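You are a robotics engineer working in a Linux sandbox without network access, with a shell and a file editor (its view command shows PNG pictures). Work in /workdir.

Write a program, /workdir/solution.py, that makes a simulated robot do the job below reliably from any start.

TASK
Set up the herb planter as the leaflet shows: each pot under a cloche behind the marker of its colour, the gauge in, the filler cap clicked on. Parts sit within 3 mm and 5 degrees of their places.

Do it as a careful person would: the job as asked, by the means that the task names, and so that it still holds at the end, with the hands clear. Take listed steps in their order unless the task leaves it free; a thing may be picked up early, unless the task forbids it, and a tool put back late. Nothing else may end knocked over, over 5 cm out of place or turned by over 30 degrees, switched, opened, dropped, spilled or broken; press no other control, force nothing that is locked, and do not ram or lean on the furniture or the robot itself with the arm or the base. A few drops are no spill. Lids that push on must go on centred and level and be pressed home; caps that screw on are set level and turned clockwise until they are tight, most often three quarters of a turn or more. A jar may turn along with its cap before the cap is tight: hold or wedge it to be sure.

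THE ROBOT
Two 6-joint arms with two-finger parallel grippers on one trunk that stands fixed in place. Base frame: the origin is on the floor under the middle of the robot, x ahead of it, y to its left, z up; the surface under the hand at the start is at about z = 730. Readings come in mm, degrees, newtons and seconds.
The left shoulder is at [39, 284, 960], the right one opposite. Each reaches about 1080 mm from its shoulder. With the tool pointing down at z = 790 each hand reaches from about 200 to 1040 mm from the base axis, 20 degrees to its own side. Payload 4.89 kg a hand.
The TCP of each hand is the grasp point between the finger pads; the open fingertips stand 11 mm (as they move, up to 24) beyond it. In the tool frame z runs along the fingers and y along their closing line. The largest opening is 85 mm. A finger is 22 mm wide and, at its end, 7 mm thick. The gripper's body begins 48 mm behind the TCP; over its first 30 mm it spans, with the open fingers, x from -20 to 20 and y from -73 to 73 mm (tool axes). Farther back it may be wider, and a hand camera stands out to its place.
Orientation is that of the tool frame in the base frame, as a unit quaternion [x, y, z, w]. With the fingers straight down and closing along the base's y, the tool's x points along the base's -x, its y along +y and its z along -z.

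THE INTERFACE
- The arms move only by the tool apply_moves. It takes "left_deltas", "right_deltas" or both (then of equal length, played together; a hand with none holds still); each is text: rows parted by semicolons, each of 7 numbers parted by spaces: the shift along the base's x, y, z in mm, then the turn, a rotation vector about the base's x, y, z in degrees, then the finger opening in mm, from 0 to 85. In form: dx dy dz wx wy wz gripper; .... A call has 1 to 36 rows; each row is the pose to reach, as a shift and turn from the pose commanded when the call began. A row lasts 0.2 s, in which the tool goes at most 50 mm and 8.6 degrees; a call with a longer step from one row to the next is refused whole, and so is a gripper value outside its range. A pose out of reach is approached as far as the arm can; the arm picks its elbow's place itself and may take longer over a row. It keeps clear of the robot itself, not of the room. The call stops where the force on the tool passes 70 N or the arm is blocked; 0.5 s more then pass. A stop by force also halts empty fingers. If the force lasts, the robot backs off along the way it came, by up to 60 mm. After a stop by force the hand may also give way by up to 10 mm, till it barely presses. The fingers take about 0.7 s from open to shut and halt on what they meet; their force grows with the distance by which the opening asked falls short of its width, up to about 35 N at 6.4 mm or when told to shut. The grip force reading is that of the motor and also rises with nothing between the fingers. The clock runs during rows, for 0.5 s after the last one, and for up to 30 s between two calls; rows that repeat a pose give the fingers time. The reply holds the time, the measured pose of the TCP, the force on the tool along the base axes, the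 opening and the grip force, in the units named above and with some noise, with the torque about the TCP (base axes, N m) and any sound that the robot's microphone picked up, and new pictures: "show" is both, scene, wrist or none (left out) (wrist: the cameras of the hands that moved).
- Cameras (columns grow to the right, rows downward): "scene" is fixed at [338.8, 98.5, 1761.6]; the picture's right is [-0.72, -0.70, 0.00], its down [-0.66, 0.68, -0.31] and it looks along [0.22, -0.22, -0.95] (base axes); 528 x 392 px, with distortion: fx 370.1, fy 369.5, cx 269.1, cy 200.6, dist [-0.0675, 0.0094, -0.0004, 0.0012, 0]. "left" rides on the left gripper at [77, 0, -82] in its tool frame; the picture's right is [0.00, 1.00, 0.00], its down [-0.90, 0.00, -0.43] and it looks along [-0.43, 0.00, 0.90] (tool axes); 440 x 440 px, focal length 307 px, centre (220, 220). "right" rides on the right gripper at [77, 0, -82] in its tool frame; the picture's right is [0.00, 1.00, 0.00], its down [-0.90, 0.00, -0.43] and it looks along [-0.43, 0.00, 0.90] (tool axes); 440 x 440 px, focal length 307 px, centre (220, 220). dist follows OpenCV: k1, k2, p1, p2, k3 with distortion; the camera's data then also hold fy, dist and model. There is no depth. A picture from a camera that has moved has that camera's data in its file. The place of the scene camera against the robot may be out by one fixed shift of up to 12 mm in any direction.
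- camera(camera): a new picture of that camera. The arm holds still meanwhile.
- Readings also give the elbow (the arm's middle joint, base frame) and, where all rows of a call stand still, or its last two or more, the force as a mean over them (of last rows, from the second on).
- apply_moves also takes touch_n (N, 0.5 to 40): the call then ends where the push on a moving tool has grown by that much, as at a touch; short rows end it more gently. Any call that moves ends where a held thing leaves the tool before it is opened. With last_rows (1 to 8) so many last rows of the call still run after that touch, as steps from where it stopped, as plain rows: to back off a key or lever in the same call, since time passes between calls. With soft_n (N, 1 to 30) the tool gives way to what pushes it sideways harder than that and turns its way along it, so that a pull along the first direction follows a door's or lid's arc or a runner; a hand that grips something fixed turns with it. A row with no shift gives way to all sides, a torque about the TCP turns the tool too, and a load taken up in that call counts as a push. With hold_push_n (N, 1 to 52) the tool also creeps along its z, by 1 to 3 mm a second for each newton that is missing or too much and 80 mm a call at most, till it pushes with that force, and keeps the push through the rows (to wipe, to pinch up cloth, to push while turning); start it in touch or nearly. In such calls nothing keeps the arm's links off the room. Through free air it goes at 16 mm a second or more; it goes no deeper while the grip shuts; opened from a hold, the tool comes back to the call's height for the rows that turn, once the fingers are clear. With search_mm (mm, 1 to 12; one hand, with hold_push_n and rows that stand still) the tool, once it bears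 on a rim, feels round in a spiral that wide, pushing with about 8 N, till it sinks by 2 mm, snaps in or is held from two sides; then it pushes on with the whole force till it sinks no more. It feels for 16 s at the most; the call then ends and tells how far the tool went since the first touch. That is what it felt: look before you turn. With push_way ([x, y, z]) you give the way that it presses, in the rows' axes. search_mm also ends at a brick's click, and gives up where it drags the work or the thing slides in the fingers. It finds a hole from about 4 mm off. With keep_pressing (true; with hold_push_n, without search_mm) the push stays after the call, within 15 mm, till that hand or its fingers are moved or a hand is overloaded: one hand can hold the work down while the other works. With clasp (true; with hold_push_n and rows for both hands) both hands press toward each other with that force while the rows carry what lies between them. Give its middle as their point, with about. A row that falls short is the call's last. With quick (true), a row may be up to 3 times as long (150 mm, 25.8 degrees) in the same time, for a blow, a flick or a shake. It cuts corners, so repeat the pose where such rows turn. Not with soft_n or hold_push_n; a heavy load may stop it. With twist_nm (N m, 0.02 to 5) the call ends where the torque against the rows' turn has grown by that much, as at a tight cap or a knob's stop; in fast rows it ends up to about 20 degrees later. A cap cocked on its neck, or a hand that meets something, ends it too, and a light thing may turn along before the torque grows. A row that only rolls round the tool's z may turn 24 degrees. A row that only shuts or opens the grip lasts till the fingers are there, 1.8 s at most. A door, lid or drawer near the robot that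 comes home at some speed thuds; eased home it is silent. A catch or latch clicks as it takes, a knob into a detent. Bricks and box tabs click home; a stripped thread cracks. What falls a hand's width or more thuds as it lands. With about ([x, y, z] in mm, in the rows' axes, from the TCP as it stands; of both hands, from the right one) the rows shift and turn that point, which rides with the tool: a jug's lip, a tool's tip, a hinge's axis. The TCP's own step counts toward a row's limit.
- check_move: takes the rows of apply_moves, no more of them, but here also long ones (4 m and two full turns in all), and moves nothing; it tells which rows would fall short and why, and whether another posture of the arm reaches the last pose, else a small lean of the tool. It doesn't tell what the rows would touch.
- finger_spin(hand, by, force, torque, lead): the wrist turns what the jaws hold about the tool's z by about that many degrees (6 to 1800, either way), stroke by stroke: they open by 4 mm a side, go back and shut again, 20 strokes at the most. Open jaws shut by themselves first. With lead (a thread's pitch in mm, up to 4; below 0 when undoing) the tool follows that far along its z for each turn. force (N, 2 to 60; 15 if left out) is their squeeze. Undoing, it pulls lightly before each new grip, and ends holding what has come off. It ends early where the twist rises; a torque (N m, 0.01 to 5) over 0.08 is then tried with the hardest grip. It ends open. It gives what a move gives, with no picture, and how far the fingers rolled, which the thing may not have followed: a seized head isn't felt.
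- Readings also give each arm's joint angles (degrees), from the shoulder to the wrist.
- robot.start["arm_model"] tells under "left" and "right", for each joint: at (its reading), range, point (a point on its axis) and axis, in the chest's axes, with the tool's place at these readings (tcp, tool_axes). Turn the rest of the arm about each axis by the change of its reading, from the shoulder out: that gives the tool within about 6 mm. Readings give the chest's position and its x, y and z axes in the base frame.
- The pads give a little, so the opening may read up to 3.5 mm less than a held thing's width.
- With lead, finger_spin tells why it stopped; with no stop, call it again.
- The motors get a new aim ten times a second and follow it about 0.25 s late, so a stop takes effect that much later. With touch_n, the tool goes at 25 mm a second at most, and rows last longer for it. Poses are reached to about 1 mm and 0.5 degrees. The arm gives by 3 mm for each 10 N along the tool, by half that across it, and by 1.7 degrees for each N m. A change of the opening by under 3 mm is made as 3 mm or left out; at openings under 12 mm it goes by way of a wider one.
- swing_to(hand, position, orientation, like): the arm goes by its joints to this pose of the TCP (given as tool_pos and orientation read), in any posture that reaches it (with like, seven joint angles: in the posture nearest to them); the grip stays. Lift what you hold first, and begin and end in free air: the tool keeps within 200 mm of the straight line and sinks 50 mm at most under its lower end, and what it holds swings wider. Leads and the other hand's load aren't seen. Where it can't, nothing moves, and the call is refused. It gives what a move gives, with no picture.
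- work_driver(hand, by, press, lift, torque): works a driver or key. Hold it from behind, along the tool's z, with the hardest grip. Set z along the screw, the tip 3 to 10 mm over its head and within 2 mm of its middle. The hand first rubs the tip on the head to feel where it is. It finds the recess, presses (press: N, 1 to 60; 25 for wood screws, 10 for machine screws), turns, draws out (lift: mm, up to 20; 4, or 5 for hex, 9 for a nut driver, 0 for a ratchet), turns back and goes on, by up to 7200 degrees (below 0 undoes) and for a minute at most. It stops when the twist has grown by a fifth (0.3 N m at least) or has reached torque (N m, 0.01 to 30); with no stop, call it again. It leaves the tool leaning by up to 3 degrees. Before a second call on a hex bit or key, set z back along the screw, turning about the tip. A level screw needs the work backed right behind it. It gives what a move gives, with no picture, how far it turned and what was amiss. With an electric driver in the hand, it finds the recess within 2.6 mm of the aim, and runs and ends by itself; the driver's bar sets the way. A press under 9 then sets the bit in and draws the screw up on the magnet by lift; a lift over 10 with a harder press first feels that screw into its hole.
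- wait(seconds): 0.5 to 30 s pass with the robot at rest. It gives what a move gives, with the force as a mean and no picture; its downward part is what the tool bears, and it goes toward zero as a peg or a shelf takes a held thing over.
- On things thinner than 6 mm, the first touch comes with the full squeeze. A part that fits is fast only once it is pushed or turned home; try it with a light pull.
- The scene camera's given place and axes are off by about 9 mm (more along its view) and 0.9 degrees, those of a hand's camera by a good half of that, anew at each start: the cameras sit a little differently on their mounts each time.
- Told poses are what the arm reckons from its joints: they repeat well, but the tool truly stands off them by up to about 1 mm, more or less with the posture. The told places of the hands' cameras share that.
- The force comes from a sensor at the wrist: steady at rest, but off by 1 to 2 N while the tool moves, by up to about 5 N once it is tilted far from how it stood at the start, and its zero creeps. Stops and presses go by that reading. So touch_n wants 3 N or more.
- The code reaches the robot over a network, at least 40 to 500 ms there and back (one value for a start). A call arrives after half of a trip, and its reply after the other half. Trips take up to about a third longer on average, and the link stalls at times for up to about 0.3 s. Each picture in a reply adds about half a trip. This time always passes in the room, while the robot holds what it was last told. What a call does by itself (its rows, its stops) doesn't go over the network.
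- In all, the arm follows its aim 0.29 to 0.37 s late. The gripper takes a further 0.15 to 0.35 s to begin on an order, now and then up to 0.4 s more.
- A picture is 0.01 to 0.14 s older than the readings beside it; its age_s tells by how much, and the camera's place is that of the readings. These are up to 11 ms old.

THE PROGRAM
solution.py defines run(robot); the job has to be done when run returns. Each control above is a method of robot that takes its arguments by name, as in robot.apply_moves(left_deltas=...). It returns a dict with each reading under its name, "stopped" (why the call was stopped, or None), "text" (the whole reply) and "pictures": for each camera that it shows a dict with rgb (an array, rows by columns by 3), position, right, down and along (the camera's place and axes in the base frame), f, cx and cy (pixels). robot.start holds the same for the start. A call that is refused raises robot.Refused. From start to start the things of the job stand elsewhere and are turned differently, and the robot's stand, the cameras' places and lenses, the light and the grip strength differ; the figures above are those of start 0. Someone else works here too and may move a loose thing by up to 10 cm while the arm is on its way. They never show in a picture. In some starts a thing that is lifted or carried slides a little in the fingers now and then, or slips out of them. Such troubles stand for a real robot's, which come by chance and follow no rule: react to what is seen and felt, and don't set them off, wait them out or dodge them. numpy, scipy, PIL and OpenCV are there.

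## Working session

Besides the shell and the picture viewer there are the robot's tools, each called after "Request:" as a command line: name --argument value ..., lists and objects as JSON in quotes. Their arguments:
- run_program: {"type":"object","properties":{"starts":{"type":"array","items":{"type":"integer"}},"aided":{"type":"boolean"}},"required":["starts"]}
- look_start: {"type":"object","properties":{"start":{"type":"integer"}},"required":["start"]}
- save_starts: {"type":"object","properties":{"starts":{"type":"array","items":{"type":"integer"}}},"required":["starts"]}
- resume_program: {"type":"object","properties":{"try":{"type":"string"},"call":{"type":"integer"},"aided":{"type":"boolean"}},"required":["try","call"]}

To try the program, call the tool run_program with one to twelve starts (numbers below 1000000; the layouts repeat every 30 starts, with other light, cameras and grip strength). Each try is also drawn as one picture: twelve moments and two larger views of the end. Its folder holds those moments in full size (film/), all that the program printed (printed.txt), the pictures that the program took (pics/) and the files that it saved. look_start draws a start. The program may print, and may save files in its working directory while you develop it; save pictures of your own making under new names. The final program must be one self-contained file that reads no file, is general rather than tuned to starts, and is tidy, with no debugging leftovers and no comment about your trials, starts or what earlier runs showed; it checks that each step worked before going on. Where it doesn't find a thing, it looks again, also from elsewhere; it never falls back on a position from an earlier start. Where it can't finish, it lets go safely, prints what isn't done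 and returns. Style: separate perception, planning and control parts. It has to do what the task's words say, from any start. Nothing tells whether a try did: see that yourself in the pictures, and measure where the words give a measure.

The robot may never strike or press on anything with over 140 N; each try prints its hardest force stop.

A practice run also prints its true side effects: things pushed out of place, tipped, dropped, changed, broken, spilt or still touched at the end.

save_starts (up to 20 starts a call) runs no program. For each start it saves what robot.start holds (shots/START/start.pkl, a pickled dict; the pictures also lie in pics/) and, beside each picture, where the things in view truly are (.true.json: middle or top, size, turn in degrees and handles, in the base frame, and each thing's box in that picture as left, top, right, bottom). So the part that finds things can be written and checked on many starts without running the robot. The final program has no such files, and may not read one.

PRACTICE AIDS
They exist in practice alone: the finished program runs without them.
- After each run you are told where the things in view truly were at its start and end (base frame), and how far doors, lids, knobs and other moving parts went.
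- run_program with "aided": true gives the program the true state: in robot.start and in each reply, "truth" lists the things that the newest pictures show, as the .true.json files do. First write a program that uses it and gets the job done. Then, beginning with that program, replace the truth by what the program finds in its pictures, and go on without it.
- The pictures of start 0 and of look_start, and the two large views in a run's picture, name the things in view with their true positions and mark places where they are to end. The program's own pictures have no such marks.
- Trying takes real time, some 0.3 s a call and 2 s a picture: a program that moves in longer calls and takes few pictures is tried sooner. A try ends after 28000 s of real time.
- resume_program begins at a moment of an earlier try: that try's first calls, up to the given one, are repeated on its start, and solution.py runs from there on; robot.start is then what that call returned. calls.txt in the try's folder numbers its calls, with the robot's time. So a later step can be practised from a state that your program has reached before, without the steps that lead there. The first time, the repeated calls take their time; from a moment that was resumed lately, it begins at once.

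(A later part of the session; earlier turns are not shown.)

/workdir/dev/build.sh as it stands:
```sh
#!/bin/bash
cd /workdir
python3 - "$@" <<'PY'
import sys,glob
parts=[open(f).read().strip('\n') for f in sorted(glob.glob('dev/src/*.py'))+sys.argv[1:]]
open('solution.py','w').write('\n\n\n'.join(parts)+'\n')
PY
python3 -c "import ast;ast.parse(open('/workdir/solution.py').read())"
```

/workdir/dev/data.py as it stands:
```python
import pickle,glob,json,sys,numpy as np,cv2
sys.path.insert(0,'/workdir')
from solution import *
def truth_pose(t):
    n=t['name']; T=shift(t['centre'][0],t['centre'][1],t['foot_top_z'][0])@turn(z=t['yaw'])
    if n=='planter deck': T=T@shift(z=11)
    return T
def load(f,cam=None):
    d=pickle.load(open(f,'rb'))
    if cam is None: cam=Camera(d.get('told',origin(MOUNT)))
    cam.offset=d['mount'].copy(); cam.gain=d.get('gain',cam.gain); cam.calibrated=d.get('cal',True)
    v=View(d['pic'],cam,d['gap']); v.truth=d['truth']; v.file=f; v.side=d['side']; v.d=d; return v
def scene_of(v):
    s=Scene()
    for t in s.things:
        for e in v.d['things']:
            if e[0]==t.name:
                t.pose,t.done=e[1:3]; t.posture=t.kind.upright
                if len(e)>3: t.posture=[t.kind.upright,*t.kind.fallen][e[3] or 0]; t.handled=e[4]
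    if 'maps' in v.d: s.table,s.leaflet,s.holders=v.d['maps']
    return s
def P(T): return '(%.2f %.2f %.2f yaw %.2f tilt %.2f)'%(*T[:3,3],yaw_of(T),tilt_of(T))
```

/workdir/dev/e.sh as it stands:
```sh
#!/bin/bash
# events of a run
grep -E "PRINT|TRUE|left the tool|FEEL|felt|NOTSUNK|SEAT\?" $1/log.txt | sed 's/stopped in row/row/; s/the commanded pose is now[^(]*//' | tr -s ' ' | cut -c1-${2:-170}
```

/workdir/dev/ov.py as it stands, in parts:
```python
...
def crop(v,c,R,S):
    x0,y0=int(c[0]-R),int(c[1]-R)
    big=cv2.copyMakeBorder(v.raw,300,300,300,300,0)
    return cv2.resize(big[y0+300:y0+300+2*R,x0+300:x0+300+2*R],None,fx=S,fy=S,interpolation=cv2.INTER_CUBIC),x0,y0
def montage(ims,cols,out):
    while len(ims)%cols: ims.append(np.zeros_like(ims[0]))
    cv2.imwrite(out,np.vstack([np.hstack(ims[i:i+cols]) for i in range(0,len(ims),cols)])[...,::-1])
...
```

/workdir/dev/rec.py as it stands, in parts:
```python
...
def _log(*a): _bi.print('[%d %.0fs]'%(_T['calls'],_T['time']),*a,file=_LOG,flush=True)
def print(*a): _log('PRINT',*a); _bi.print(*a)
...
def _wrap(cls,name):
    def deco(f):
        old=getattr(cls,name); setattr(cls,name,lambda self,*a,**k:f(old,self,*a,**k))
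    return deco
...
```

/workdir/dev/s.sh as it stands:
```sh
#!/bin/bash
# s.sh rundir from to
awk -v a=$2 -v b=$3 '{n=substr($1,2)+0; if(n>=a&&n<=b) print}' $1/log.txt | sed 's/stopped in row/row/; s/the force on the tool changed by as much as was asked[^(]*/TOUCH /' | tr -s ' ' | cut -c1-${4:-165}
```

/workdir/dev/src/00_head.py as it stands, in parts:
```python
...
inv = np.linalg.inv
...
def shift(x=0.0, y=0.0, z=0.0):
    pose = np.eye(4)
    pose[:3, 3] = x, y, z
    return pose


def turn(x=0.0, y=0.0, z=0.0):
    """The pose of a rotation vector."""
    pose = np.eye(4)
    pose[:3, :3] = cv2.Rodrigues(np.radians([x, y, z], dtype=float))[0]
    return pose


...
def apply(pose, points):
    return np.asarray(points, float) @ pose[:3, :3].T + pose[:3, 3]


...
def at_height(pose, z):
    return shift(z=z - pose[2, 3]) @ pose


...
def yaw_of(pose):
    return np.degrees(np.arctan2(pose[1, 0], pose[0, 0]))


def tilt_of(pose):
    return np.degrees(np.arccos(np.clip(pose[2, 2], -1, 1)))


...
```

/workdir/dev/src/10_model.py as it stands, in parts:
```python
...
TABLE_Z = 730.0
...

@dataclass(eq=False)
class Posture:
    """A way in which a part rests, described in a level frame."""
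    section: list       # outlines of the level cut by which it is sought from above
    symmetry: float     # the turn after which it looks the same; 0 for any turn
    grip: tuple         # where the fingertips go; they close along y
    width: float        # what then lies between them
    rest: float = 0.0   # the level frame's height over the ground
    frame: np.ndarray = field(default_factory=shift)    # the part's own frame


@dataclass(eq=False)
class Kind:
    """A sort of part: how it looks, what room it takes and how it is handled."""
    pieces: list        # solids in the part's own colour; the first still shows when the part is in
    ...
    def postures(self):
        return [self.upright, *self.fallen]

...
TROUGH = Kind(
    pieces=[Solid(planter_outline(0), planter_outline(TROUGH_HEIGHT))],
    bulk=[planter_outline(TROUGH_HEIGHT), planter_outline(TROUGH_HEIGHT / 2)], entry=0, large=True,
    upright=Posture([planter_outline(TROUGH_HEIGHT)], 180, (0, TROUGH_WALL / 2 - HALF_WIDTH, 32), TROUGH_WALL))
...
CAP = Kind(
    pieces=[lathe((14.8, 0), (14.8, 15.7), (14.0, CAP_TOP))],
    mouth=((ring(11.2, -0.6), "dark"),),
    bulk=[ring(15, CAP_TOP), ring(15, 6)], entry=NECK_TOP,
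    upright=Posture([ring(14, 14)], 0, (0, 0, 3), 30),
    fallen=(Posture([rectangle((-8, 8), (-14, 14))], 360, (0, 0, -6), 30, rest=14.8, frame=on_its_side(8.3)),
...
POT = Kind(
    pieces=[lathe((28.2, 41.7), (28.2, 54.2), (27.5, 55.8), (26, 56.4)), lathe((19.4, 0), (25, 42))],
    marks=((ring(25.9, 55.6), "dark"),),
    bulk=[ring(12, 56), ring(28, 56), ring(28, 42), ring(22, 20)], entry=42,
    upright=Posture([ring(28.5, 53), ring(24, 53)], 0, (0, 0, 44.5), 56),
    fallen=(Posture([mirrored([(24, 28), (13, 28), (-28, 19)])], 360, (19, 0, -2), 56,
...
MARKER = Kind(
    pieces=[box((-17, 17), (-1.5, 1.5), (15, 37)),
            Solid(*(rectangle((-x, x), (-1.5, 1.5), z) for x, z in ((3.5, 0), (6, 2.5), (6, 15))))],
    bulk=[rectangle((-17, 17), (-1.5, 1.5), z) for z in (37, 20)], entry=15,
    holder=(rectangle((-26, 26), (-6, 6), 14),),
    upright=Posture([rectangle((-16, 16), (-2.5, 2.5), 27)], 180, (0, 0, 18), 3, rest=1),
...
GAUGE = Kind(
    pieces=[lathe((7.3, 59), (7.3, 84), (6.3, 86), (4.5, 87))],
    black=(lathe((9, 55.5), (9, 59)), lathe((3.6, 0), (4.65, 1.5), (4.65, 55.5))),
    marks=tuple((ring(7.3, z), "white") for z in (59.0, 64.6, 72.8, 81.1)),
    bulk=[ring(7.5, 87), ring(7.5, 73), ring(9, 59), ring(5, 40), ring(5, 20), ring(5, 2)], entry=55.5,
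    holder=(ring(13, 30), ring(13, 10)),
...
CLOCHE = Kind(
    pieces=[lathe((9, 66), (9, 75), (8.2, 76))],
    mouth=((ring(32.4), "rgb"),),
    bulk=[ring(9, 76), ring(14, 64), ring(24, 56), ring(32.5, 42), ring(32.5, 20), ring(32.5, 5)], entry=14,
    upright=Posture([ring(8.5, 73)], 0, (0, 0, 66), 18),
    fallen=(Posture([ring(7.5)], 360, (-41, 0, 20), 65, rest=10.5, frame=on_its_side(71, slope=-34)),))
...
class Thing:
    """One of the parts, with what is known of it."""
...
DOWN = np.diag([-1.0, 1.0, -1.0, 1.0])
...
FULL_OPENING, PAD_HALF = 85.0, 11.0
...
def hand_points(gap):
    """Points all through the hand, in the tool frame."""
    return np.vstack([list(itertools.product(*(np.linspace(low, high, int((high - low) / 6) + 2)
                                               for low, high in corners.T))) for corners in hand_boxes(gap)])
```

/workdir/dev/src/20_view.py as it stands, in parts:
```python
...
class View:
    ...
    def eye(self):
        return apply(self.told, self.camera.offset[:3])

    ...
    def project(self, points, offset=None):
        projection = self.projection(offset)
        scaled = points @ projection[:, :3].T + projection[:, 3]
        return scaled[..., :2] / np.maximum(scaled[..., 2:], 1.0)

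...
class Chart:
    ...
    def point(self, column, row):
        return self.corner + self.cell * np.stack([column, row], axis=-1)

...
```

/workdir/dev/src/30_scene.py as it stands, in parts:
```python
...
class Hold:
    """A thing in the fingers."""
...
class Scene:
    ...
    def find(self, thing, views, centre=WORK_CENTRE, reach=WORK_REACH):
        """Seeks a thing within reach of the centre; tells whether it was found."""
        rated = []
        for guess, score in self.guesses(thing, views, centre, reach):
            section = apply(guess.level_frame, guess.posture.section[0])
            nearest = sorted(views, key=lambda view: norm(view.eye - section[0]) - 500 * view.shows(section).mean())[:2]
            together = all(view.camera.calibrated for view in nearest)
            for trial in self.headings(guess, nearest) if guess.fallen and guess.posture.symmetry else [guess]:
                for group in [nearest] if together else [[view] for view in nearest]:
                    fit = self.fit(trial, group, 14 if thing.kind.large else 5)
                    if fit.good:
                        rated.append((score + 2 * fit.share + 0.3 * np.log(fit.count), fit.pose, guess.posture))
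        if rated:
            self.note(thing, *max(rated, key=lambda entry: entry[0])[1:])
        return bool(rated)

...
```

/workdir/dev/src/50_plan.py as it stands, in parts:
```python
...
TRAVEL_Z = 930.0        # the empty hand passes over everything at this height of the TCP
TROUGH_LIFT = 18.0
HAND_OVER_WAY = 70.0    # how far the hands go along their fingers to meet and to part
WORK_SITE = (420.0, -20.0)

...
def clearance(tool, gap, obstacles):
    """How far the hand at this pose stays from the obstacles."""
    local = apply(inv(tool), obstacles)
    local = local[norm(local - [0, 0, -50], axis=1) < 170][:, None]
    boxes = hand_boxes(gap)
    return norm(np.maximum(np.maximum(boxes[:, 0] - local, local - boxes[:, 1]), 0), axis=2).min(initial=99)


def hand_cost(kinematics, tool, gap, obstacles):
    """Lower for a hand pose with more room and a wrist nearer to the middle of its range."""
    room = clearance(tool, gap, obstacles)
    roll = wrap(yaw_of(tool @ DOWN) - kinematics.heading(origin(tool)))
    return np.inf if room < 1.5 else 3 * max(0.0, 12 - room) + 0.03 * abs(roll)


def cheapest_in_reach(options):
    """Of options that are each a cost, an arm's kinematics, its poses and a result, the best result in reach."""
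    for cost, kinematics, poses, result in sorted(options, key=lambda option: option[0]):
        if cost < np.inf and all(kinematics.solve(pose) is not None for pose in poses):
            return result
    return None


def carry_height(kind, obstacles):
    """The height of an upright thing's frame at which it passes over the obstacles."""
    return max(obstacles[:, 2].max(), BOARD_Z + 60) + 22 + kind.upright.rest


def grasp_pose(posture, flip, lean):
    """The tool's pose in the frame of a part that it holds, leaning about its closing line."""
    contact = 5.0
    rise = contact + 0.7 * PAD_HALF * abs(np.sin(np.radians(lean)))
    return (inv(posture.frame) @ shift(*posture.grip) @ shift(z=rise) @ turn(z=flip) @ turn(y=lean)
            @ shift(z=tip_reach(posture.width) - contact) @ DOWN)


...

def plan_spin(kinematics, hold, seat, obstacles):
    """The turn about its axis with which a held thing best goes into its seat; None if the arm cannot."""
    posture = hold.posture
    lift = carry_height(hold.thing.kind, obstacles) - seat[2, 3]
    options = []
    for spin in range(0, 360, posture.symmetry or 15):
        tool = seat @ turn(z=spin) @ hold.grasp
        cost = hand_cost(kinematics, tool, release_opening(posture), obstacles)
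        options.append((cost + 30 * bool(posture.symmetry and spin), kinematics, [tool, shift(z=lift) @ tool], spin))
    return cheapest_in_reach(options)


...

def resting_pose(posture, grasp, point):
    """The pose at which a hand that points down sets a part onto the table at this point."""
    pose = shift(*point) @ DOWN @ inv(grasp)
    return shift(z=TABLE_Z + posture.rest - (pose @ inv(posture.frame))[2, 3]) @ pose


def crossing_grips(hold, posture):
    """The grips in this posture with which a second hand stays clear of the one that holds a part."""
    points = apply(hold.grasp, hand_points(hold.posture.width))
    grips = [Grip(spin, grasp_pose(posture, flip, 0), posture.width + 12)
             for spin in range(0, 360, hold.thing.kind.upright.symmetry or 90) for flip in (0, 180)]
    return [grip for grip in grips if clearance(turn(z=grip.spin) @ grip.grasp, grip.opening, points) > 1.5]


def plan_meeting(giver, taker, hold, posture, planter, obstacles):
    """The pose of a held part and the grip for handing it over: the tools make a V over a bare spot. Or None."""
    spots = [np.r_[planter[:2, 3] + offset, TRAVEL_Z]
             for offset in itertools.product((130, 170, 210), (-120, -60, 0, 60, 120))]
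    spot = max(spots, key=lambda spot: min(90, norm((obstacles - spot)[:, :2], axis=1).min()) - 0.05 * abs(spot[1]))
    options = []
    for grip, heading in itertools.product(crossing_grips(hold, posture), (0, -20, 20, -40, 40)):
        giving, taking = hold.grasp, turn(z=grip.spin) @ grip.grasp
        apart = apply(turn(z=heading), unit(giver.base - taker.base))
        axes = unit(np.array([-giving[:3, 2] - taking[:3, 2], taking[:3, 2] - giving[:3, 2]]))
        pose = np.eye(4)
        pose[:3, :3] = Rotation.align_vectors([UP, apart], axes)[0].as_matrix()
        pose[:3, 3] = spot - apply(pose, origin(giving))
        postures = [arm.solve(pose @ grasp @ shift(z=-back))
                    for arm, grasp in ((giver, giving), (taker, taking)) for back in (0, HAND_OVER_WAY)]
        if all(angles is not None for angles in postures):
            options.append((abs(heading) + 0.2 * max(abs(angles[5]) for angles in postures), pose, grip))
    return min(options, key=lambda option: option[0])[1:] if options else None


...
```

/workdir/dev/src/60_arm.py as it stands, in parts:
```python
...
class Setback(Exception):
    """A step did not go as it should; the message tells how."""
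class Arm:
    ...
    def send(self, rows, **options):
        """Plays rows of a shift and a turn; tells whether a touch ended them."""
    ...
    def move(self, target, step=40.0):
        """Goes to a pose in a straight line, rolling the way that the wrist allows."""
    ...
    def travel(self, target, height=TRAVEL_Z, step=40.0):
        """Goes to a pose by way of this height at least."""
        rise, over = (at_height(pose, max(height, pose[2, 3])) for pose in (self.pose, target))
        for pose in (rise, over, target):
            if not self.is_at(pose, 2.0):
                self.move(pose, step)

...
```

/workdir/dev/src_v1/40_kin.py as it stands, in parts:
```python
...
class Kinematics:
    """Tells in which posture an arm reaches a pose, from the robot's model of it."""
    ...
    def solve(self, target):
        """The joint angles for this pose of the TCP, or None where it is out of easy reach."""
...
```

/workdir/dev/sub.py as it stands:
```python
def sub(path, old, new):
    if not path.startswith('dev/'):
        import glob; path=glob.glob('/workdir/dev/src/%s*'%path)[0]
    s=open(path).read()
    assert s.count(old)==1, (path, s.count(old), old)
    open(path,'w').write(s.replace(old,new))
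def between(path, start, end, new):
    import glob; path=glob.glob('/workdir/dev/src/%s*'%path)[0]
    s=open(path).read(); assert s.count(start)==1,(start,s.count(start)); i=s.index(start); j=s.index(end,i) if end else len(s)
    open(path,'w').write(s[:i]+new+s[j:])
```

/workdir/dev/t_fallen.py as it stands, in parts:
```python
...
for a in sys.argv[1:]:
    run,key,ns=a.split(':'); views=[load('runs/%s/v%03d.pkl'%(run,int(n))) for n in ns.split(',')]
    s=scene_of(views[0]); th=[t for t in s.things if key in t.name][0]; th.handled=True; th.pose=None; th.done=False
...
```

```bash
cd /workdir && python - <<'EOF'
import sys; sys.path.insert(0,'dev')
from sub import *
sub('10','''    frame: np.ndarray = field(default_factory=shift)    # the part's own frame
''','''    frame: np.ndarray = field(default_factory=shift)    # the part's own frame

    @property
    def lying(self):
        return abs(self.frame[2, 2]) < 0.9
''')
sub('30','if guess.fallen and guess.posture.symmetry else [guess]','if guess.posture.lying else [guess]')
between('50','@dataclass\nclass Grip','def plan_spin(','''def grasps(posture, leans):
    """Yields the ways to hold a part, each with its lean. A lying part's top is left free for the other hand."""
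    for flip, lean in itertools.product((0, 180) if posture.symmetry else (0,), leans):
        grasp = grasp_pose(posture, flip, lean)
        if not posture.lying or grasp[2, 2] > -0.08:
            yield grasp, lean


@dataclass
class Grip:
    spin: float         # the turn of the thing's frame, within its symmetry, that the grasp refers to
    grasp: np.ndarray
    opening: float


def plan_grip(kinematics, thing, obstacles, goal=None):
    """How this arm takes a thing, such that it also reaches the goal, if one is given; None if it cannot."""
    posture = thing.posture
    spins = [0] if thing.kind is MARKER else np.arange(0, 360, posture.symmetry or 15)
    lift = 55.0 if thing.kind is TROUGH else max(55.0, carry_height(thing.kind, obstacles) - thing.pose[2, 3])
    options = []
    for spin, (grasp, lean), spare in itertools.product(spins, grasps(posture, LEANS), (24, 12, 6)):
        grip = Grip(spin, grasp, min(FULL_OPENING, posture.width + spare))
        tool = thing.pose @ turn(z=spin) @ grasp
        poses = [tool, shift(z=lift) @ tool] + ([] if goal is None else [goal @ turn(z=spin) @ grasp])
        cost = hand_cost(kinematics, tool, grip.opening, obstacles) + 0.5 * abs(lean) + 0.05 * (24 - spare) ** 2
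        options.append((cost, kinematics, poses, grip))
    return cheapest_in_reach(options)


''')
sub('50','''TROUGH_LIFT = 18.0
''','''TROUGH_LIFT = 18.0
LEANS = (0, -7, -14, -21, -28, 14)
''')
between('50','def crossing_grips(','def plan_meeting(','''def crossing_grips(hold, posture):
    """The grips in this posture whose fingers close across those that hold a part and stay clear of them."""
    points = apply(hold.grasp, hand_points(hold.posture.width))
    for leans in ((0,), (-14, 14)):
        grips = [Grip(spin, grasp, posture.width + 12) for spin in (0, 180) for grasp, _ in grasps(posture, leans)]
        clear = [grip for grip in grips if clearance(turn(z=grip.spin) @ grip.grasp, grip.opening, points) > 1.5]
        if clear:
            break
    return clear


''')
between('50','def resting_pose(','def crossing_grips(','''def resting_pose(posture, grasp, point):
    """The pose in which a hand that faces ahead sets a part onto the table at this point."""
    pose = shift(*point[:2], TABLE_Z + posture.rest) @ posture.frame
    return pose @ inv(posture.frame) @ turn(z=-yaw_of(pose @ grasp @ DOWN)) @ posture.frame


''')
EOF
dev/build.sh; cat > /tmp/t.py <<'EOF'
import sys,time; sys.path.insert(0,'/workdir/dev')
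from data import *
st=pickle.load(open(sorted(glob.glob('/workdir/shots/*/start.pkl'))[0],'rb'))
K={s:Kinematics(st,s) for s in ('left','right')}
for name,kind in (('cap',CAP),('pot',POT),('marker',MARKER),('gauge',GAUGE),('cloche',CLOCHE)):
  for i in range(len(kind.fallen),0,-1):
    for g0,lean in grasps(kind.postures[i],LEANS):
        res=[]
        for sides in (('left','right'),('right','left')):
            g=g0
            for j in range(i,0,-1):
                p,q=kind.postures[j],kind.postures[j-1]
                h=Hold(Thing(name,kind,'red'),p,np.eye(4),g,g); x=550
                m=plan_meeting(K[sides[0]],K[sides[1]],h,q,shift(x,-20,730),np.array([[x+55,y,800] for y in range(-165,125,10)]))
                if m is None: res.append('--'); break
                cl=clearance(turn(z=m[1].spin)@m[1].grasp,m[1].opening,apply(g,hand_points(p.width)))
                t=m[0]@turn(z=m[1].spin)@m[1].grasp
                res.append('%d/%d/%d c%.0f'%(tilt_of(m[0]@g@DOWN),K[sides[0]].solve(m[0]@g)[5],K[sides[1]].solve(t)[5],cl))
                g=m[1].grasp; sides=sides[::-1]
                r=resting_pose(q,g,(600,0)); assert abs(yaw_of(r@g@DOWN))<1e-3 and tilt_of(r@g@DOWN)<15
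        print(name,i,lean,' | '.join(res))
EOF
python /tmp/t.py | awk 'NR%2==1 || /--/'
```

```text
cap 2 0 45/15/-81 c10 | 45/101/13 c4 | 45/11/-76 c10 | 45/105/8 c4
cap 2 -14 45/15/-67 c6 | 45/101/13 c4 | 45/11/-63 c6 | 45/105/8 c4
cap 2 -28 -- | --
cap 1 0 45/-74/8 c4 | 45/-78/13 c4
cap 1 -14 52/-74/6 c4 | 52/-79/11 c4
cap 1 -28 59/-74/4 c4 | 59/-80/10 c4
cap 1 14 51/105/6 c4 | 51/100/11 c4
pot 2 -7 44/15/-73 c6 | 46/101/13 c5 | 44/11/-69 c6 | 46/105/8 c5
pot 2 -21 44/15/-60 c2 | 46/101/13 c5 | 44/10/-55 c2 | 46/105/8 c5
pot 2 -28 -- | --
pot 2 14 44/16/84 c4 | 46/-78/13 c5 | 44/11/89 c4 | 45/-74/8 c5
pot 1 -21 49/-74/7 c7 | 49/-79/12 c7
pot 1 14 46/105/8 c5 | 46/101/13 c5
marker 1 -7 48/-74/7 c6 | 48/-79/12 c6
marker 1 -21 55/-74/5 c6 | 55/-80/11 c6
marker 1 0 45/105/8 c6 | 45/101/12 c6
gauge 1 0 42/-74/6 c10 | 42/-78/10 c10
gauge 1 -14 49/-74/3 c18 | 49/-79/8 c18
gauge 1 -28 56/-74/0 c18 | 56/-80/6 c18
gauge 1 14 49/105/3 c18 | 49/100/8 c18
cloche 1 -7 65/-72/-5 c41 | 65/-80/2 c41
cloche 1 -21 72/-69/-11 c42 | 72/-79/0 c42
cloche 1 14 54/-74/0 c41 | 54/-79/6 c41
cloche 1 -7 58/105/-1 c41 | 58/99/5 c41
cloche 1 -21 51/105/1 c42 | 51/100/7 c42
cloche 1 14 68/108/-8 c41 | 68/99/1 c41
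```

```bash
cd /workdir && cat > dev/x_slip.py <<'EOF'
# dev: lets chosen parts fall once, to practise the recovery
_DROPS={'the filler cap':(70,(170,60)),'the gauge':(0,(180,-20)),'the red pot':(55,(170,-150)),'cloche 1':(60,(190,-100)),
        'the yellow pot':(0,(180,-100)),'the red marker':(0,(170,0)),'the blue marker':(40,(0,-260))}
@_wrap(Insertion,'run')
def _(old,self):
    if self.thing.name not in _DROPS: return old(self)
    lean,(dx,y)=_DROPS.pop(self.thing.name); arm=self.arm; s=1 if arm.side=='right' else -1
    xy=(self.scene.trough.pose[0,3]+dx,y); z=900 if lean==0 else 790
    tool=shift(*xy,960)@turn(z=-90*s*bool(lean))@DOWN
    arm.travel(tool,960)
    if lean:
        tool=shift(*xy,960)@turn(x=lean*s)@turn(z=-90*s)@DOWN; arm.move(tool)
    arm.move(at_height(tool,z+(30 if lean>65 else 0)))
    hold,arm.hold=arm.hold,None; arm.opening=85
    arm.send([np.r_[0,12*k*(lean==0),0,0,0,0] for k in range(1,6)])
    arm.move(at_height(arm.pose,960)); arm.move(shift(*xy,960)@DOWN); arm.grip(0); arm.hold=hold
    raise Setback('DROPPED on purpose')
EOF
dev/build.sh dev/rec.py dev/x_slip.py; sed -i 's/^def _pi(t).*/def _pi(t): return None if t.posture is None else t.kind.postures.index(t.posture)/' dev/rec.py; cat >> dev/rec.py <<'EOF'
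@_wrap(Picker,'hand_over')
def _(old,self,giver,posture):
    _log('   HANDOVER',giver.side,giver.hold.thing.name); return old(self,giver,posture)
EOF
dev/build.sh dev/rec.py dev/x_slip.py
```

```text
(no output)
```

Request:
run_program --starts '[8,3]' --aided true

```text
start 8: the program ran to its end; ended at 2769 s after 1322 calls; force stops 0; side effects: none; picture: runs/017_start8/film.png
truly, at the start (base frame, mm): planter trough middle [594.0, -152.0, 759.0], turned -42.0 degrees; planter deck middle [695.0, 100.0, 753.0], turned 0.0 degrees; red basil pot middle [790.0, -395.0, 768.0], turned -90.0 degrees; red basil marker middle [623.0, 222.0, 759.0], turned 0.0 degrees; cloche middle [600.0, -505.0, 778.0], turned -90.0 degrees; yellow chives pot middle [600.0, -395.0, 768.0], turned -90.0 degrees; yellow chives marker middle [668.0, 222.0, 759.0], turned 0.0 degrees; cloche middle [695.0, -505.0, 778.0], turned -90.0 degrees; blue parsley pot middle [695.0, -395.0, 768.0], turned -90.0 degrees; blue parsley marker middle [578.0, 222.0, 759.0], turned 0.0 degrees; cloche middle [790.0, -505.0, 778.0], turned -90.0 degrees; water gauge middle [735.0, 222.0, 783.0], turned -90.0 degrees; filler cap middle [805.0, 222.0, 748.0], turned -90.0 degrees; leaflet middle [960.0, -150.0, 863.0], turned -90.0 degrees; planter deck board middle [695.0, 150.0, 750.0], turned -90.0 degrees; herb pot board middle [695.0, -450.0, 735.0], turned -90.0 degrees
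truly, at the end (base frame, mm): planter trough middle [420.0, -21.0, 759.0], turned -90.0 degrees; planter deck middle [420.0, -20.0, 794.0], turned -90.0 degrees; red basil pot middle [431.0, 72.0, 778.0], turned -31.0 degrees; red basil marker middle [530.0, 8.0, 747.0], turned 2.0 degrees; cloche middle [431.0, 72.0, 830.0], turned -3.0 degrees; yellow chives pot middle [430.0, -4.0, 778.0], turned 126.0 degrees; yellow chives marker middle [378.0, -4.0, 811.0], turned -90.0 degrees; cloche middle [429.0, -4.0, 830.0], turned -31.0 degrees; blue parsley pot middle [430.0, -81.0, 778.0], turned -45.0 degrees; blue parsley marker middle [422.0, -209.0, 748.0], turned -90.0 degrees; cloche middle [430.0, -80.0, 830.0], turned -46.0 degrees; water gauge middle [400.0, -137.0, 788.0], turned -44.0 degrees; filler cap middle [442.0, -137.0, 801.0], turned 105.0 degrees; herb pot board middle [695.0, -450.0, 735.0], turned -90.0 degrees
the filler cap: DROPPED on purpose
the red pot: DROPPED on purpose
the yellow pot: DROPPED on purpose
the red marker: DROPPED on purpose
the red marker: the red marker is nowhere to be seen
the red marker: the red marker is nowhere to be seen
the red marker: the red marker is nowhere to be seen
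the red marker: the red marker is nowhere to be seen
the blue marker: DROPPED on purpose
the blue marker: the blue marker is not where it was
the blue marker: the blue marker is nowhere to be seen
the blue marker: the blue marker is nowhere to be seen
the blue marker: the blue marker is not where it was
the gauge: DROPPED on purpose
cloche 1: DROPPED on purpose
cloche 1: it is not between the fingers
cloche 1: it is not between the fingers
cloche 1: it is not between the fingers
cloche 1: it is not between the fingers
the red marker: it is not between the fingers
the red marker: it is not between the fingers
the red marker: it is not between the fingers
the red marker: it does not go into its seat
the red marker: it is not between the fingers
the blue marker: the blue marker is nowhere to be seen
the blue marker: the blue marker is nowhere to be seen
the blue marker: the blue marker is not where it was
the blue marker: the blue marker is nowhere to be seen
the blue marker: the blue marker is nowhere to be seen
cloche 1: it is not between the fingers
Not done: the red marker is not in its place; the blue marker is not in its place.

start 3: the program ran to its end; ended at 2227 s after 1182 calls; force stops 0; side effects: none; picture: runs/017_start3/film.png
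truly, at the start (base frame, mm): planter trough middle [711.0, -91.0, 759.0], turned -46.0 degrees; planter deck middle [792.0, 172.0, 753.0], turned -2.0 degrees; red basil pot middle [870.0, -331.0, 768.0], turned -73.0 degrees; red basil marker middle [724.0, 296.0, 759.0], turned -2.0 degrees; cloche middle [700.0, -455.0, 778.0], turned -90.0 degrees; yellow chives pot middle [700.0, -345.0, 768.0], turned -90.0 degrees; yellow chives marker middle [769.0, 294.0, 759.0], turned -2.0 degrees; cloche middle [795.0, -455.0, 778.0], turned -90.0 degrees; blue parsley pot middle [782.0, -338.0, 768.0], turned -173.0 degrees; blue parsley marker middle [679.0, 297.0, 759.0], turned -2.0 degrees; cloche middle [890.0, -455.0, 778.0], turned -90.0 degrees; water gauge middle [836.0, 292.0, 783.0], turned -92.0 degrees; filler cap middle [906.0, 290.0, 748.0], turned -92.0 degrees; planter deck board middle [793.0, 222.0, 750.0], turned -92.0 degrees
truly, at the end (base frame, mm): planter trough middle [500.0, -20.0, 759.0], turned -90.0 degrees; planter deck middle [500.0, -20.0, 794.0], turned -90.0 degrees; red basil pot middle [510.0, 72.0, 778.0], turned 27.0 degrees; red basil marker middle [701.0, 21.0, 731.0], turned -73.0 degrees; cloche middle [509.0, -4.0, 830.0], turned -45.0 degrees; yellow chives pot middle [510.0, -3.0, 778.0], turned 152.0 degrees; yellow chives marker middle [458.0, -3.0, 811.0], turned -90.0 degrees; cloche middle [510.0, -80.0, 830.0], turned -61.0 degrees; blue parsley pot middle [509.0, -79.0, 778.0], turned -128.0 degrees; blue parsley marker middle [501.0, -208.0, 748.0], turned -91.0 degrees; cloche middle [682.0, -77.0, 759.0], turned 180.0 degrees; water gauge middle [731.0, -14.0, 738.0], turned -36.0 degrees; filler cap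 middle [522.0, -137.0, 801.0], turned 123.0 degrees
the filler cap: DROPPED on purpose
the red pot: DROPPED on purpose
the yellow pot: DROPPED on purpose
the red marker: DROPPED on purpose
the red marker: the red marker is nowhere to be seen
the red marker: the red marker is nowhere to be seen
the red marker: the red marker is nowhere to be seen
the red marker: the red marker is nowhere to be seen
the blue marker: DROPPED on purpose
the blue marker: the blue marker is not where it was
the blue marker: the blue marker is not where it was
the blue marker: the blue marker is nowhere to be seen
the blue marker: the blue marker is nowhere to be seen
the gauge: DROPPED on purpose
the gauge: it is not between the fingers
the gauge: it is not between the fingers
the gauge: it is not between the fingers
the gauge: it is not between the fingers
cloche 1: DROPPED on purpose
cloche 1: it is not between the fingers
cloche 1: it is not between the fingers
cloche 1: it is not between the fingers
cloche 1: it is not between the fingers
the red marker: no hand can get at it
the red marker: no hand can get at it
the red marker: no hand can get at it
the red marker: no hand can get at it
the red marker: no hand can get at it
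the blue marker: the blue marker is nowhere to be seen
the blue marker: the blue marker is nowhere to be seen
the blue marker: the blue marker is nowhere to be seen
the blue marker: the blue marker is nowhere to be seen
the blue marker: the blue marker is not where it was
the gauge: the hand cannot get at it
the gauge: no hand can get at it
the gauge: no hand can get at it
the gauge: no hand can get at it
the gauge: no hand can get at it
cloche 1: it is not between the fingers
cloche 1: it is not between the fingers
cloche 1: it is not between the fingers
cloche 1: it is not between the fingers
cloche 1: it is not between the fingers
Not done: the red marker is not in its place; the blue marker is not in its place; the gauge is not in its place; cloche 1 is not in its place.
```

```bash
cd /workdir && dev/e.sh runs/017_start8 130 | awk '!s[$3 $4 $5 $6 $7 $8 $9 $10]++' | head -40; dev/e.sh runs/017_start3 130 | awk '!s[$3 $4 $5 $6 $7 $8 $9 $10]++' | head -40
```

```text
[47 92s] TRUE planter trough [420.0, -21.0, 759.0] yaw -90.0 tilt 0
[127 260s] PRINT the filler cap: DROPPED on purpose
[132 270s] TRUE filler cap [591.0, 77.0, 748.0] yaw -15.0 tilt 180
[244 495s] PRINT the red pot: DROPPED on purpose
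[249 502s] TRUE red basil pot [591.0, -150.0, 754.0] yaw -180.0 tilt 78
[325 650s] PRINT the yellow pot: DROPPED on purpose
[330 658s] TRUE yellow chives pot [611.0, -230.0, 758.0] yaw 99.0 tilt 180
[456 905s] PRINT the red marker: DROPPED on purpose
[461 914s] TRUE red basil marker [533.0, 9.0, 747.0] yaw -87.0 tilt 90
[467 932s] SEAT? the red marker [97, 98] [ 2.9 -1.3 1.1] [ 0. 0. -13.4] 0.15/24/0.5 err [-155. 58.9 65.6] ttilt 90
[485 964s] PRINT the red marker: the red marker is nowhere to be seen
[494 995s] SEAT? the red marker [109, 110] [ 3. -1.5 -0.4] [ -0. 0. -13.6] 0.14/22/0.6 err [-155.3 58.7 64.1] ttilt 90
[520 1058s] SEAT? the red marker [121, 122] [ 0.7 -1. 0.2] [ -0. -0. -13.7] 0.12/18/0.6 err [-154.7 61.2 64.7] ttilt 90
[546 1119s] SEAT? the red marker [133, 134] [-0.4 -1. 0.5] [ 0. -0. -13.9] 0.12/19/0.6 err [-154.7 62.1 65. ] ttilt 90
[623 1265s] PRINT the blue marker: DROPPED on purpose
[630 1281s] TRUE blue parsley marker [422.0, -209.0, 748.0] yaw -90.0 tilt 180
[635 1291s] PRINT the blue marker: the blue marker is not where it was
[644 1313s] SEAT? the blue marker [160, 161] [ 0. -5.8 0. ] [ 0. -0. -0.3] 0.10/16/8.0 err [-49.1 128.6 63.6] ttilt 180
[670 1376s] SEAT? the blue marker [172, 173] [0. 2.9 0.1] [-0. -0. 0.] 0.05/8/8.0 err [-40.3 128.5 63.6] ttilt 180
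[697 1441s] SEAT? the blue marker [184, 185] [ 0.5 -3.8 0.3] [0. 0. 6.9] 0.10/15/8.0 err [-47. 128.2 63.8] ttilt 180
[740 1533s] PRINT the gauge: DROPPED on purpose
[747 1550s] TRUE water gauge [612.0, 36.0, 746.0] yaw -10.0 tilt 78
[824 1707s] PRINT cloche 1: DROPPED on purpose
[829 1714s] TRUE cloche [600.0, -75.0, 759.0] yaw 176.0 tilt 124
[843 1738s] PRINT cloche 1: it is not between the fingers
[917 1856s] TRUE cloche [787.0, -451.0, 778.0] yaw -91.0 tilt 0
[975 1965s] PRINT the red marker: it is not between the fingers
[1044 2125s] FEEL from (379.3 71.5 861.6 yaw 90.2 tilt 0.4)
[1045 2142s] felt [-0.5 -0.5 -1.6] [-1.03 1.18 7.08] time: 2142.3 left_tool_pos: [378.8, 71.0, 860.0] left_orientation: [-0.706, 0
[1046 2142s] NOTSUNK the red marker [-0.1 0.1 22.2] F [-1.03 1.18 7.08]
[1055 2155s] FEEL from (378.8 70.4 859.9 yaw 90.0 tilt 0.1)
[1056 2172s] felt [ 0.2 -0.3 -1.5] [-1.19 1.31 7.25] time: 2172.2 left_tool_pos: [379.0, 70.1, 858.4] left_orientation: [0.713, -0
[1057 2172s] NOTSUNK the red marker [-0.3 -0.8 22.8] F [-1.19 1.31 7.25]
[1066 2185s] FEEL from (379.3 69.0 858.2 yaw 89.9 tilt 0.3)
[1067 2202s] felt [-0.4 0.2 -1.4] [-1.41 1.01 7.24] time: 2202.1 left_tool_pos: [378.9, 69.2, 856.8] left_orientation: [0.713, -0.
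[1068 2202s] NOTSUNK the red marker [ 0.8 -0.2 19.3] F [-1.41 1.01 7.24]
[1077 2215s] FEEL from (379.6 71.8 857.0 yaw 89.9 tilt 0.6)
[1078 2233s] felt [ 0.3 0.6 -0.7] [-0.87 0.25 7.31] time: 2232.7 left_tool_pos: [379.9, 72.4, 856.3] left_orientation: [-0.703, 0.
[1079 2233s] NOTSUNK the red marker [-1.8 1.3 18.7] F [-0.87 0.25 7.31]
[1079 2233s] PRINT the red marker: it does not go into its seat
[44 84s] TRUE planter trough [500.0, -20.0, 759.0] yaw -90.0 tilt 0
[124 240s] PRINT the filler cap: DROPPED on purpose
[129 249s] TRUE filler cap [668.0, 66.0, 738.0] yaw -20.0 tilt 180
[240 459s] PRINT the red pot: DROPPED on purpose
[245 467s] TRUE red basil pot [659.0, -137.0, 754.0] yaw -169.0 tilt 78
[321 607s] PRINT the yellow pot: DROPPED on purpose
[326 614s] TRUE yellow chives pot [666.0, -179.0, 758.0] yaw 72.0 tilt 180
[454 846s] PRINT the red marker: DROPPED on purpose
[462 863s] TRUE red basil marker [709.0, 9.0, 745.0] yaw 0.0 tilt 48
[470 885s] SEAT? the red marker [97, 98] [ 1.7 0.4 -2.6] [-0. -0. -3.4] 0.16/25/0.5 err [-250. 61.6 63.9] ttilt 48
[488 914s] PRINT the red marker: the red marker is nowhere to be seen
[498 946s] SEAT? the red marker [109, 110] [-0.1 -1.4 0.1] [ 0. -0. -16.8] 0.12/19/0.8 err [-251.8 63.4 66.6] ttilt 48
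[525 1007s] SEAT? the red marker [121, 122] [-0.3 -1. 0. ] [ -0. 0. -13.9] 0.12/18/0.6 err [-251.3 63.5 66.5] ttilt 48
[553 1068s] SEAT? the red marker [133, 134] [ 2.8 0.2 -1.7] [-0. -0. -1.8] 0.15/23/0.5 err [-250. 60.4 64.8] ttilt 48
[630 1204s] PRINT the blue marker: DROPPED on purpose
[637 1220s] TRUE blue parsley marker [501.0, -208.0, 748.0] yaw -91.0 tilt 180
[642 1230s] PRINT the blue marker: the blue marker is not where it was
[651 1250s] SEAT? the blue marker [160, 161] [-5.3 4.3 -2.5] [-0. 0. -0.6] 0.15/24/2.6 err [-39.7 133.4 61. ] ttilt 180
[681 1316s] SEAT? the blue marker [173, 174] [-0. 2.9 0.1] [-0. -0. 0.9] 0.04/6/8.0 err [-41.1 128. 63.5] ttilt 180
[708 1377s] SEAT? the blue marker [185, 186] [-8.2 4.6 -2.8] [-0. 0. -1.2] 0.19/30/2.3 err [-39.3 136.4 60.7] ttilt 180
[750 1460s] PRINT the gauge: DROPPED on purpose
[757 1475s] TRUE water gauge [679.0, -7.0, 774.0] yaw -88.0 tilt 1
[771 1501s] PRINT the gauge: it is not between the fingers
[835 1601s] PRINT cloche 1: DROPPED on purpose
[840 1609s] TRUE red basil marker [701.0, 21.0, 731.0] yaw -73.0 tilt 90
[840 1609s] TRUE cloche [682.0, -77.0, 759.0] yaw 180.0 tilt 124
[840 1609s] TRUE water gauge [731.0, -14.0, 738.0] yaw -36.0 tilt 86
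[854 1630s] PRINT cloche 1: it is not between the fingers
[967 1798s] PRINT the red marker: no hand can get at it
[996 1876s] SEAT? the blue marker [261, 262] [-1.9 4.2 -2.4] [-0. 0. -0.2] 0.13/20/6.1 err [-39.7 130. 61. ] ttilt 180
[1022 1936s] SEAT? the blue marker [273, 274] [-5. 4.3 -2.5] [-0. 0. -0.7] 0.15/23/3.4 err [-39.7 133. 61. ] ttilt 180
[1049 1992s] SEAT? the blue marker [285, 286] [ 0. 4. -2.2] [-0. 0. 0.] 0.10/15/8.0 err [-39.9 127.9 61.2] ttilt 180
[1076 2050s] SEAT? the blue marker [297, 298] [-3.9 4.4 -2.6] [-0. 0. -1.4] 0.14/22/4.5 err [-39.5 131.9 60.8] ttilt 180
[1104 2105s] PRINT the gauge: the hand cannot get at it
[1104 2105s] PRINT the gauge: no hand can get at it
[1182 2227s] PRINT Not done: the red marker is not in its place; the blue marker is not in its place; the gauge is not in its plac
```

```bash
cd /workdir && dev/s.sh runs/017_start8 829 846 150 | grep -v "0\.[0-4][0-9]/"; dev/s.sh runs/017_start8 840 843 150 | tail -3; dev/s.sh runs/017_start8 960 976 150 | tail -8; dev/s.sh runs/017_start3 760 771 150 | tail -8;  dev/s.sh runs/017_start3 1095 1104 150 | tail -8; grep -E "HANDOVER|learn|held|sunk" runs/017_start8/log.txt | sed -n 4,16p | cut -c1-150
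```

```text
[829 1714s] look v215 right (609.8 -100.5 969.5 yaw -19.6 tilt 0.2) gap 85.2
[829 1714s] TRUE cloche [600.0, -75.0, 759.0] yaw 176.0 tilt 124
[831 1719s] look v216 right (610.2 -100.8 969.9 yaw 80.0 tilt 0.2) gap 85.2
[831 1719s] fit cloche 1 p1 [215, 216] (587.9 -46.9 780.2 yaw 23.1 tilt 124.0) 0.67/249/0.1 err [ 0.3 -0.9 -0. ] ttilt 124
[831 1719s] fit cloche 1 p1 [215, 216] (587.9 -46.9 780.2 yaw 23.1 tilt 124.0) 0.67/248/0.1 err [ 0.3 -0.9 -0. ] ttilt 124
[833 1724s] look v217 right (595.2 -62.8 930.8 yaw 113.0 tilt 0.3) gap 85.2
[833 1724s] fit cloche 1 p1 [217] (587.7 -46.7 780.2 yaw 23.5 tilt 124.0) 0.79/146/0.2 err [ 0.3 -0.6 -0. ] ttilt 124
[835 1726s] look v218 right (595.0 -63.4 832.6 yaw 113.5 tilt 0.3) gap 85.2
[835 1726s] fit cloche 1 p1 [217, 218] (587.8 -46.5 780.2 yaw 23.4 tilt 124.0) 0.76/280/0.1 err [ 0.3 -0.4 -0. ] ttilt 124
[843 1738s] look v219 right (594.9 -63.1 778.7 yaw 113.5 tilt 0.3) gap 85.2
[843 1738s] fit cloche 1 p1 [219] (587.9 -46.2 780.2 yaw 23.1 tilt 124.0) 0.51/95/0.1 err [ 0.2 -0.2 -0. ] ttilt 124
[843 1738s] PRINT cloche 1: it is not between the fingers
[845 1740s] look v220 right (594.6 -63.1 929.9 yaw 113.1 tilt 0.1) gap 85.2
[845 1740s] fit cloche 1 p1 [220] (587.9 -46.7 780.2 yaw 23.3 tilt 124.0) 0.80/148/0.2 err [ 0.4 -0.6 -0. ] ttilt 124
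[843 1738s] look v219 right (594.9 -63.1 778.7 yaw 113.5 tilt 0.3) gap 85.2
[843 1738s] fit cloche 1 p1 [219] (587.9 -46.2 780.2 yaw 23.1 tilt 124.0) 0.51/95/0.1 err [ 0.2 -0.2 -0. ] ttilt 124
[843 1738s] PRINT cloche 1: it is not between the fingers
[963 1940s] look v250 left (531.2 7.3 889.8 yaw 127.2 tilt 0.3) gap 85.2
[963 1940s] fit the red marker p0 [250] (535.5 4.2 741.0 yaw 1.3 tilt 0.0) 0.55/43/0.2 err [ 2.5 -4.8 12.5] ttilt 90
[967 1953s] look v251 left (535.6 4.5 838.1 yaw -178.6 tilt 0.1) gap 26.8
[967 1953s] fit the red marker p0 [250, 251] (532.4 7.7 741.0 yaw 1.9 tilt 0.0) 0.44/68/0.3 err [-0.6 -1.3 12.5] ttilt 90
[967 1953s] fit the red marker p0 [251] (536.1 7.7 741.0 yaw 2.0 tilt 0.0) 0.76/59/0.5 err [ 3.1 -1.3 12.5] ttilt 90
[975 1965s] look v252 left (536.3 7.0 782.8 yaw -178.1 tilt 0.1) gap 26.8
[975 1965s] fit the red marker p0 [252] (539.1 8.0 741.0 yaw 1.6 tilt 0.0) 0.51/40/0.4 err [ 6.1 -1. 12.5] ttilt 90
[975 1965s] PRINT the red marker: it is not between the fingers
[761 1488s] look v201 right (678.3 -8.9 929.8 yaw 30.1 tilt 0.3) gap 85.0
[761 1488s] fit the gauge p0 [201] (675.4 -10.1 740.0 yaw 30.0 tilt 0.0) 0.89/85/0.2 err [-3.6 -3.1 9.5] ttilt 1
[763 1490s] look v202 right (675.1 -9.9 882.2 yaw 30.1 tilt 0.2) gap 38.2
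[763 1490s] fit the gauge p0 [201, 202] (674.5 -10.5 740.0 yaw 30.0 tilt 0.0) 0.71/138/0.1 err [-4.5 -3.5 9.5] ttilt 1
[771 1501s] look v203 right (674.7 -10.7 826.9 yaw 30.1 tilt 0.3) gap 38.2
[771 1501s] fit the gauge p0 [203] (672.6 -11.2 740.0 yaw 30.0 tilt 0.0) 0.42/41/0.1 err [-6.4 -4.2 9.5] ttilt 1
[771 1501s] PRINT the gauge: it is not between the fingers
[1104 2105s] fit the gauge p1 [310] (654.0 68.9 744.4 yaw 44.8 tilt 85.6) 0.17/26/0.4 err [-46.4 52.2 9.7] ttilt 86
[1104 2105s] fit the gauge p1 [310] (687.3 -19.3 734.4 yaw 92.6 tilt 85.6) 0.70/105/0.3 err [-0.4 -3.3 -0.3] ttilt 86
[1104 2105s] fit the gauge p1 [310] (836.7 -15.2 734.4 yaw -89.5 tilt 85.6) 0.28/41/0.6 err [62.3 -1.5 -0.3] ttilt 86
[1104 2105s] fit the gauge p1 [310] (760.5 -28.5 734.4 yaw -132.2 tilt 85.6) 0.26/38/0.4 err [-2.6 14.7 -0.3] ttilt 86
[1104 2105s] fit the gauge p1 [310] (664.4 81.7 734.4 yaw 35.6 tilt 85.6) 0.21/31/0.3 err [-41.3 60.4 -0.3] ttilt 86
[1104 2105s] fit cloche 1 p1 [310] (676.2 -46.7 780.2 yaw 9.0 tilt 124.0) 0.64/118/0.2 err [-0.9 -0.8 -0. ] ttilt 124
[1104 2105s] PRINT the gauge: the hand cannot get at it
[1104 2105s] PRINT the gauge: no hand can get at it
[89 171s]    sunk the deck [ 0.2 -0.8  0.7] F [-1.   0.   0.7]
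[149 300s]    HANDOVER left the filler cap
[152 305s]    held the filler cap change [0.2 0.1 0.3] [-0. -0. -0.] 0.70/66/0.1 GRASP err [ 0.4 -0.8 -0.3] ttilt 135 tilt 135
[166 338s]    learn the filler cap change [ 0.  -1.9 -1.6] [-1.  0. -0.] 0.90/43/0.1 GRASP err [ 0.1  1.8 -0.1] ttilt 135 tilt 134
[166 338s]    HANDOVER right the filler cap
[170 350s]    held the filler cap change [-0.   0.1  0.3] [-0.2 -0.   0. ] 1.00/48/0.1 GRASP err [ 0.6  0.1 -1.4] ttilt 45 tilt 44
[184 383s]    learn the filler cap change [ 0.2 -0.3  0.8] [ 0.  -0.4 -0. ] 0.98/47/0.1 GRASP err [ 0.5 -1.5  0.6] ttilt 45 tilt 44
[188 392s]    held the filler cap change [-0.1  0.1 -0. ] [-0.  -0.1  0. ] 0.92/46/0.1 GRASP err [-0.7 -0.6  0.1] ttilt 1 tilt 0
[190 394s]    held the filler cap change [-0.2  0.1  0.2] [-0.  -0.1 -0. ] 0.96/48/0.1 GRASP err [-0.2 -1.6  0.1] ttilt 1 tilt 0
[197 404s]    held the filler cap change [-0.3  0.2  0.2] [-0.  -0.1 -0. ] 0.98/49/0.1 GRASP err [-0.2 -0.7 -0.1] ttilt 1 tilt 0
[197 404s]    sunk the filler cap [ 0.6 -0.4  1.4] F [-0.7  0.9  1.1]
[266 532s]    HANDOVER right the red pot
[270 544s]    held the red pot change [ 0.  -0.1 -0.3] [ 0.2  0.  -0. ] 0.95/116/0.1 GRASP err [-0.5  0.3  0. ] ttilt 46 tilt 46
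```

```bash
cd /workdir && cat > dev/crops.py <<'EOF'
"""crops.py out R S cols run:n:key ... : crops round the true place of a thing (the most tilted of that name)"""
import sys; sys.path.insert(0,'/workdir/dev')
from ov import *
out,R,S,cols=sys.argv[1],int(sys.argv[2]),int(sys.argv[3]),int(sys.argv[4]); ims=[]
for a in sys.argv[5:]:
    run,n,key=a.split(':'); v=load('runs/%s/v%03d.pkl'%(run,int(n)))
    c=max([t for t in v.truth if key in t['name']],key=lambda t:t['tilt'])
    img,x0,y0=crop(v,v.project(np.array(c['centre'],float)),R,S)
    cv2.putText(img,a[4:],(4,14),0,0.45,(255,255,255),1); ims.append(img)
montage(ims,cols,out)
EOF
A=017_start8; B=017_start3; python dev/crops.py /tmp/a.png 70 2 6 "$A:95:basil marker" "$A:96:basil marker" "$A:250:basil marker" "$A:251:basil marker" "$B:95:basil marker" "$B:96:basil marker" "$A:157:parsley marker" "$A:158:parsley marker" "$B:201:gauge" "$B:310:gauge" $A:219:cloche "$B:310:basil marker"; grep -E "look v(09[3-6]|15[5-9])" runs/017_start8/log.txt
```

```text
[446 886s] look v093 left (623.1 221.8 784.2 yaw -0.3 tilt 0.4) gap 27.1
[448 888s] look v094 left (623.0 221.8 784.2 yaw -0.3 tilt 0.4) gap 2.9
[461 914s] look v095 left (592.0 0.1 970.0 yaw -88.3 tilt 0.2) gap 84.8
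[463 919s] look v096 left (591.9 0.1 969.8 yaw 11.8 tilt 0.3) gap 84.8
[630 1281s] look v155 right (420.5 -259.2 970.4 yaw -26.0 tilt 0.2) gap 84.8
[632 1286s] look v156 right (420.6 -259.8 969.8 yaw 73.9 tilt 0.5) gap 84.8
[635 1291s] look v157 right (421.0 -216.0 890.2 yaw 33.9 tilt 0.2) gap 84.8
[638 1297s] look v158 right (421.5 -215.5 969.4 yaw -20.7 tilt 0.3) gap 84.8
[640 1302s] look v159 right (420.9 -215.9 970.3 yaw 79.4 tilt 0.5) gap 84.8
```

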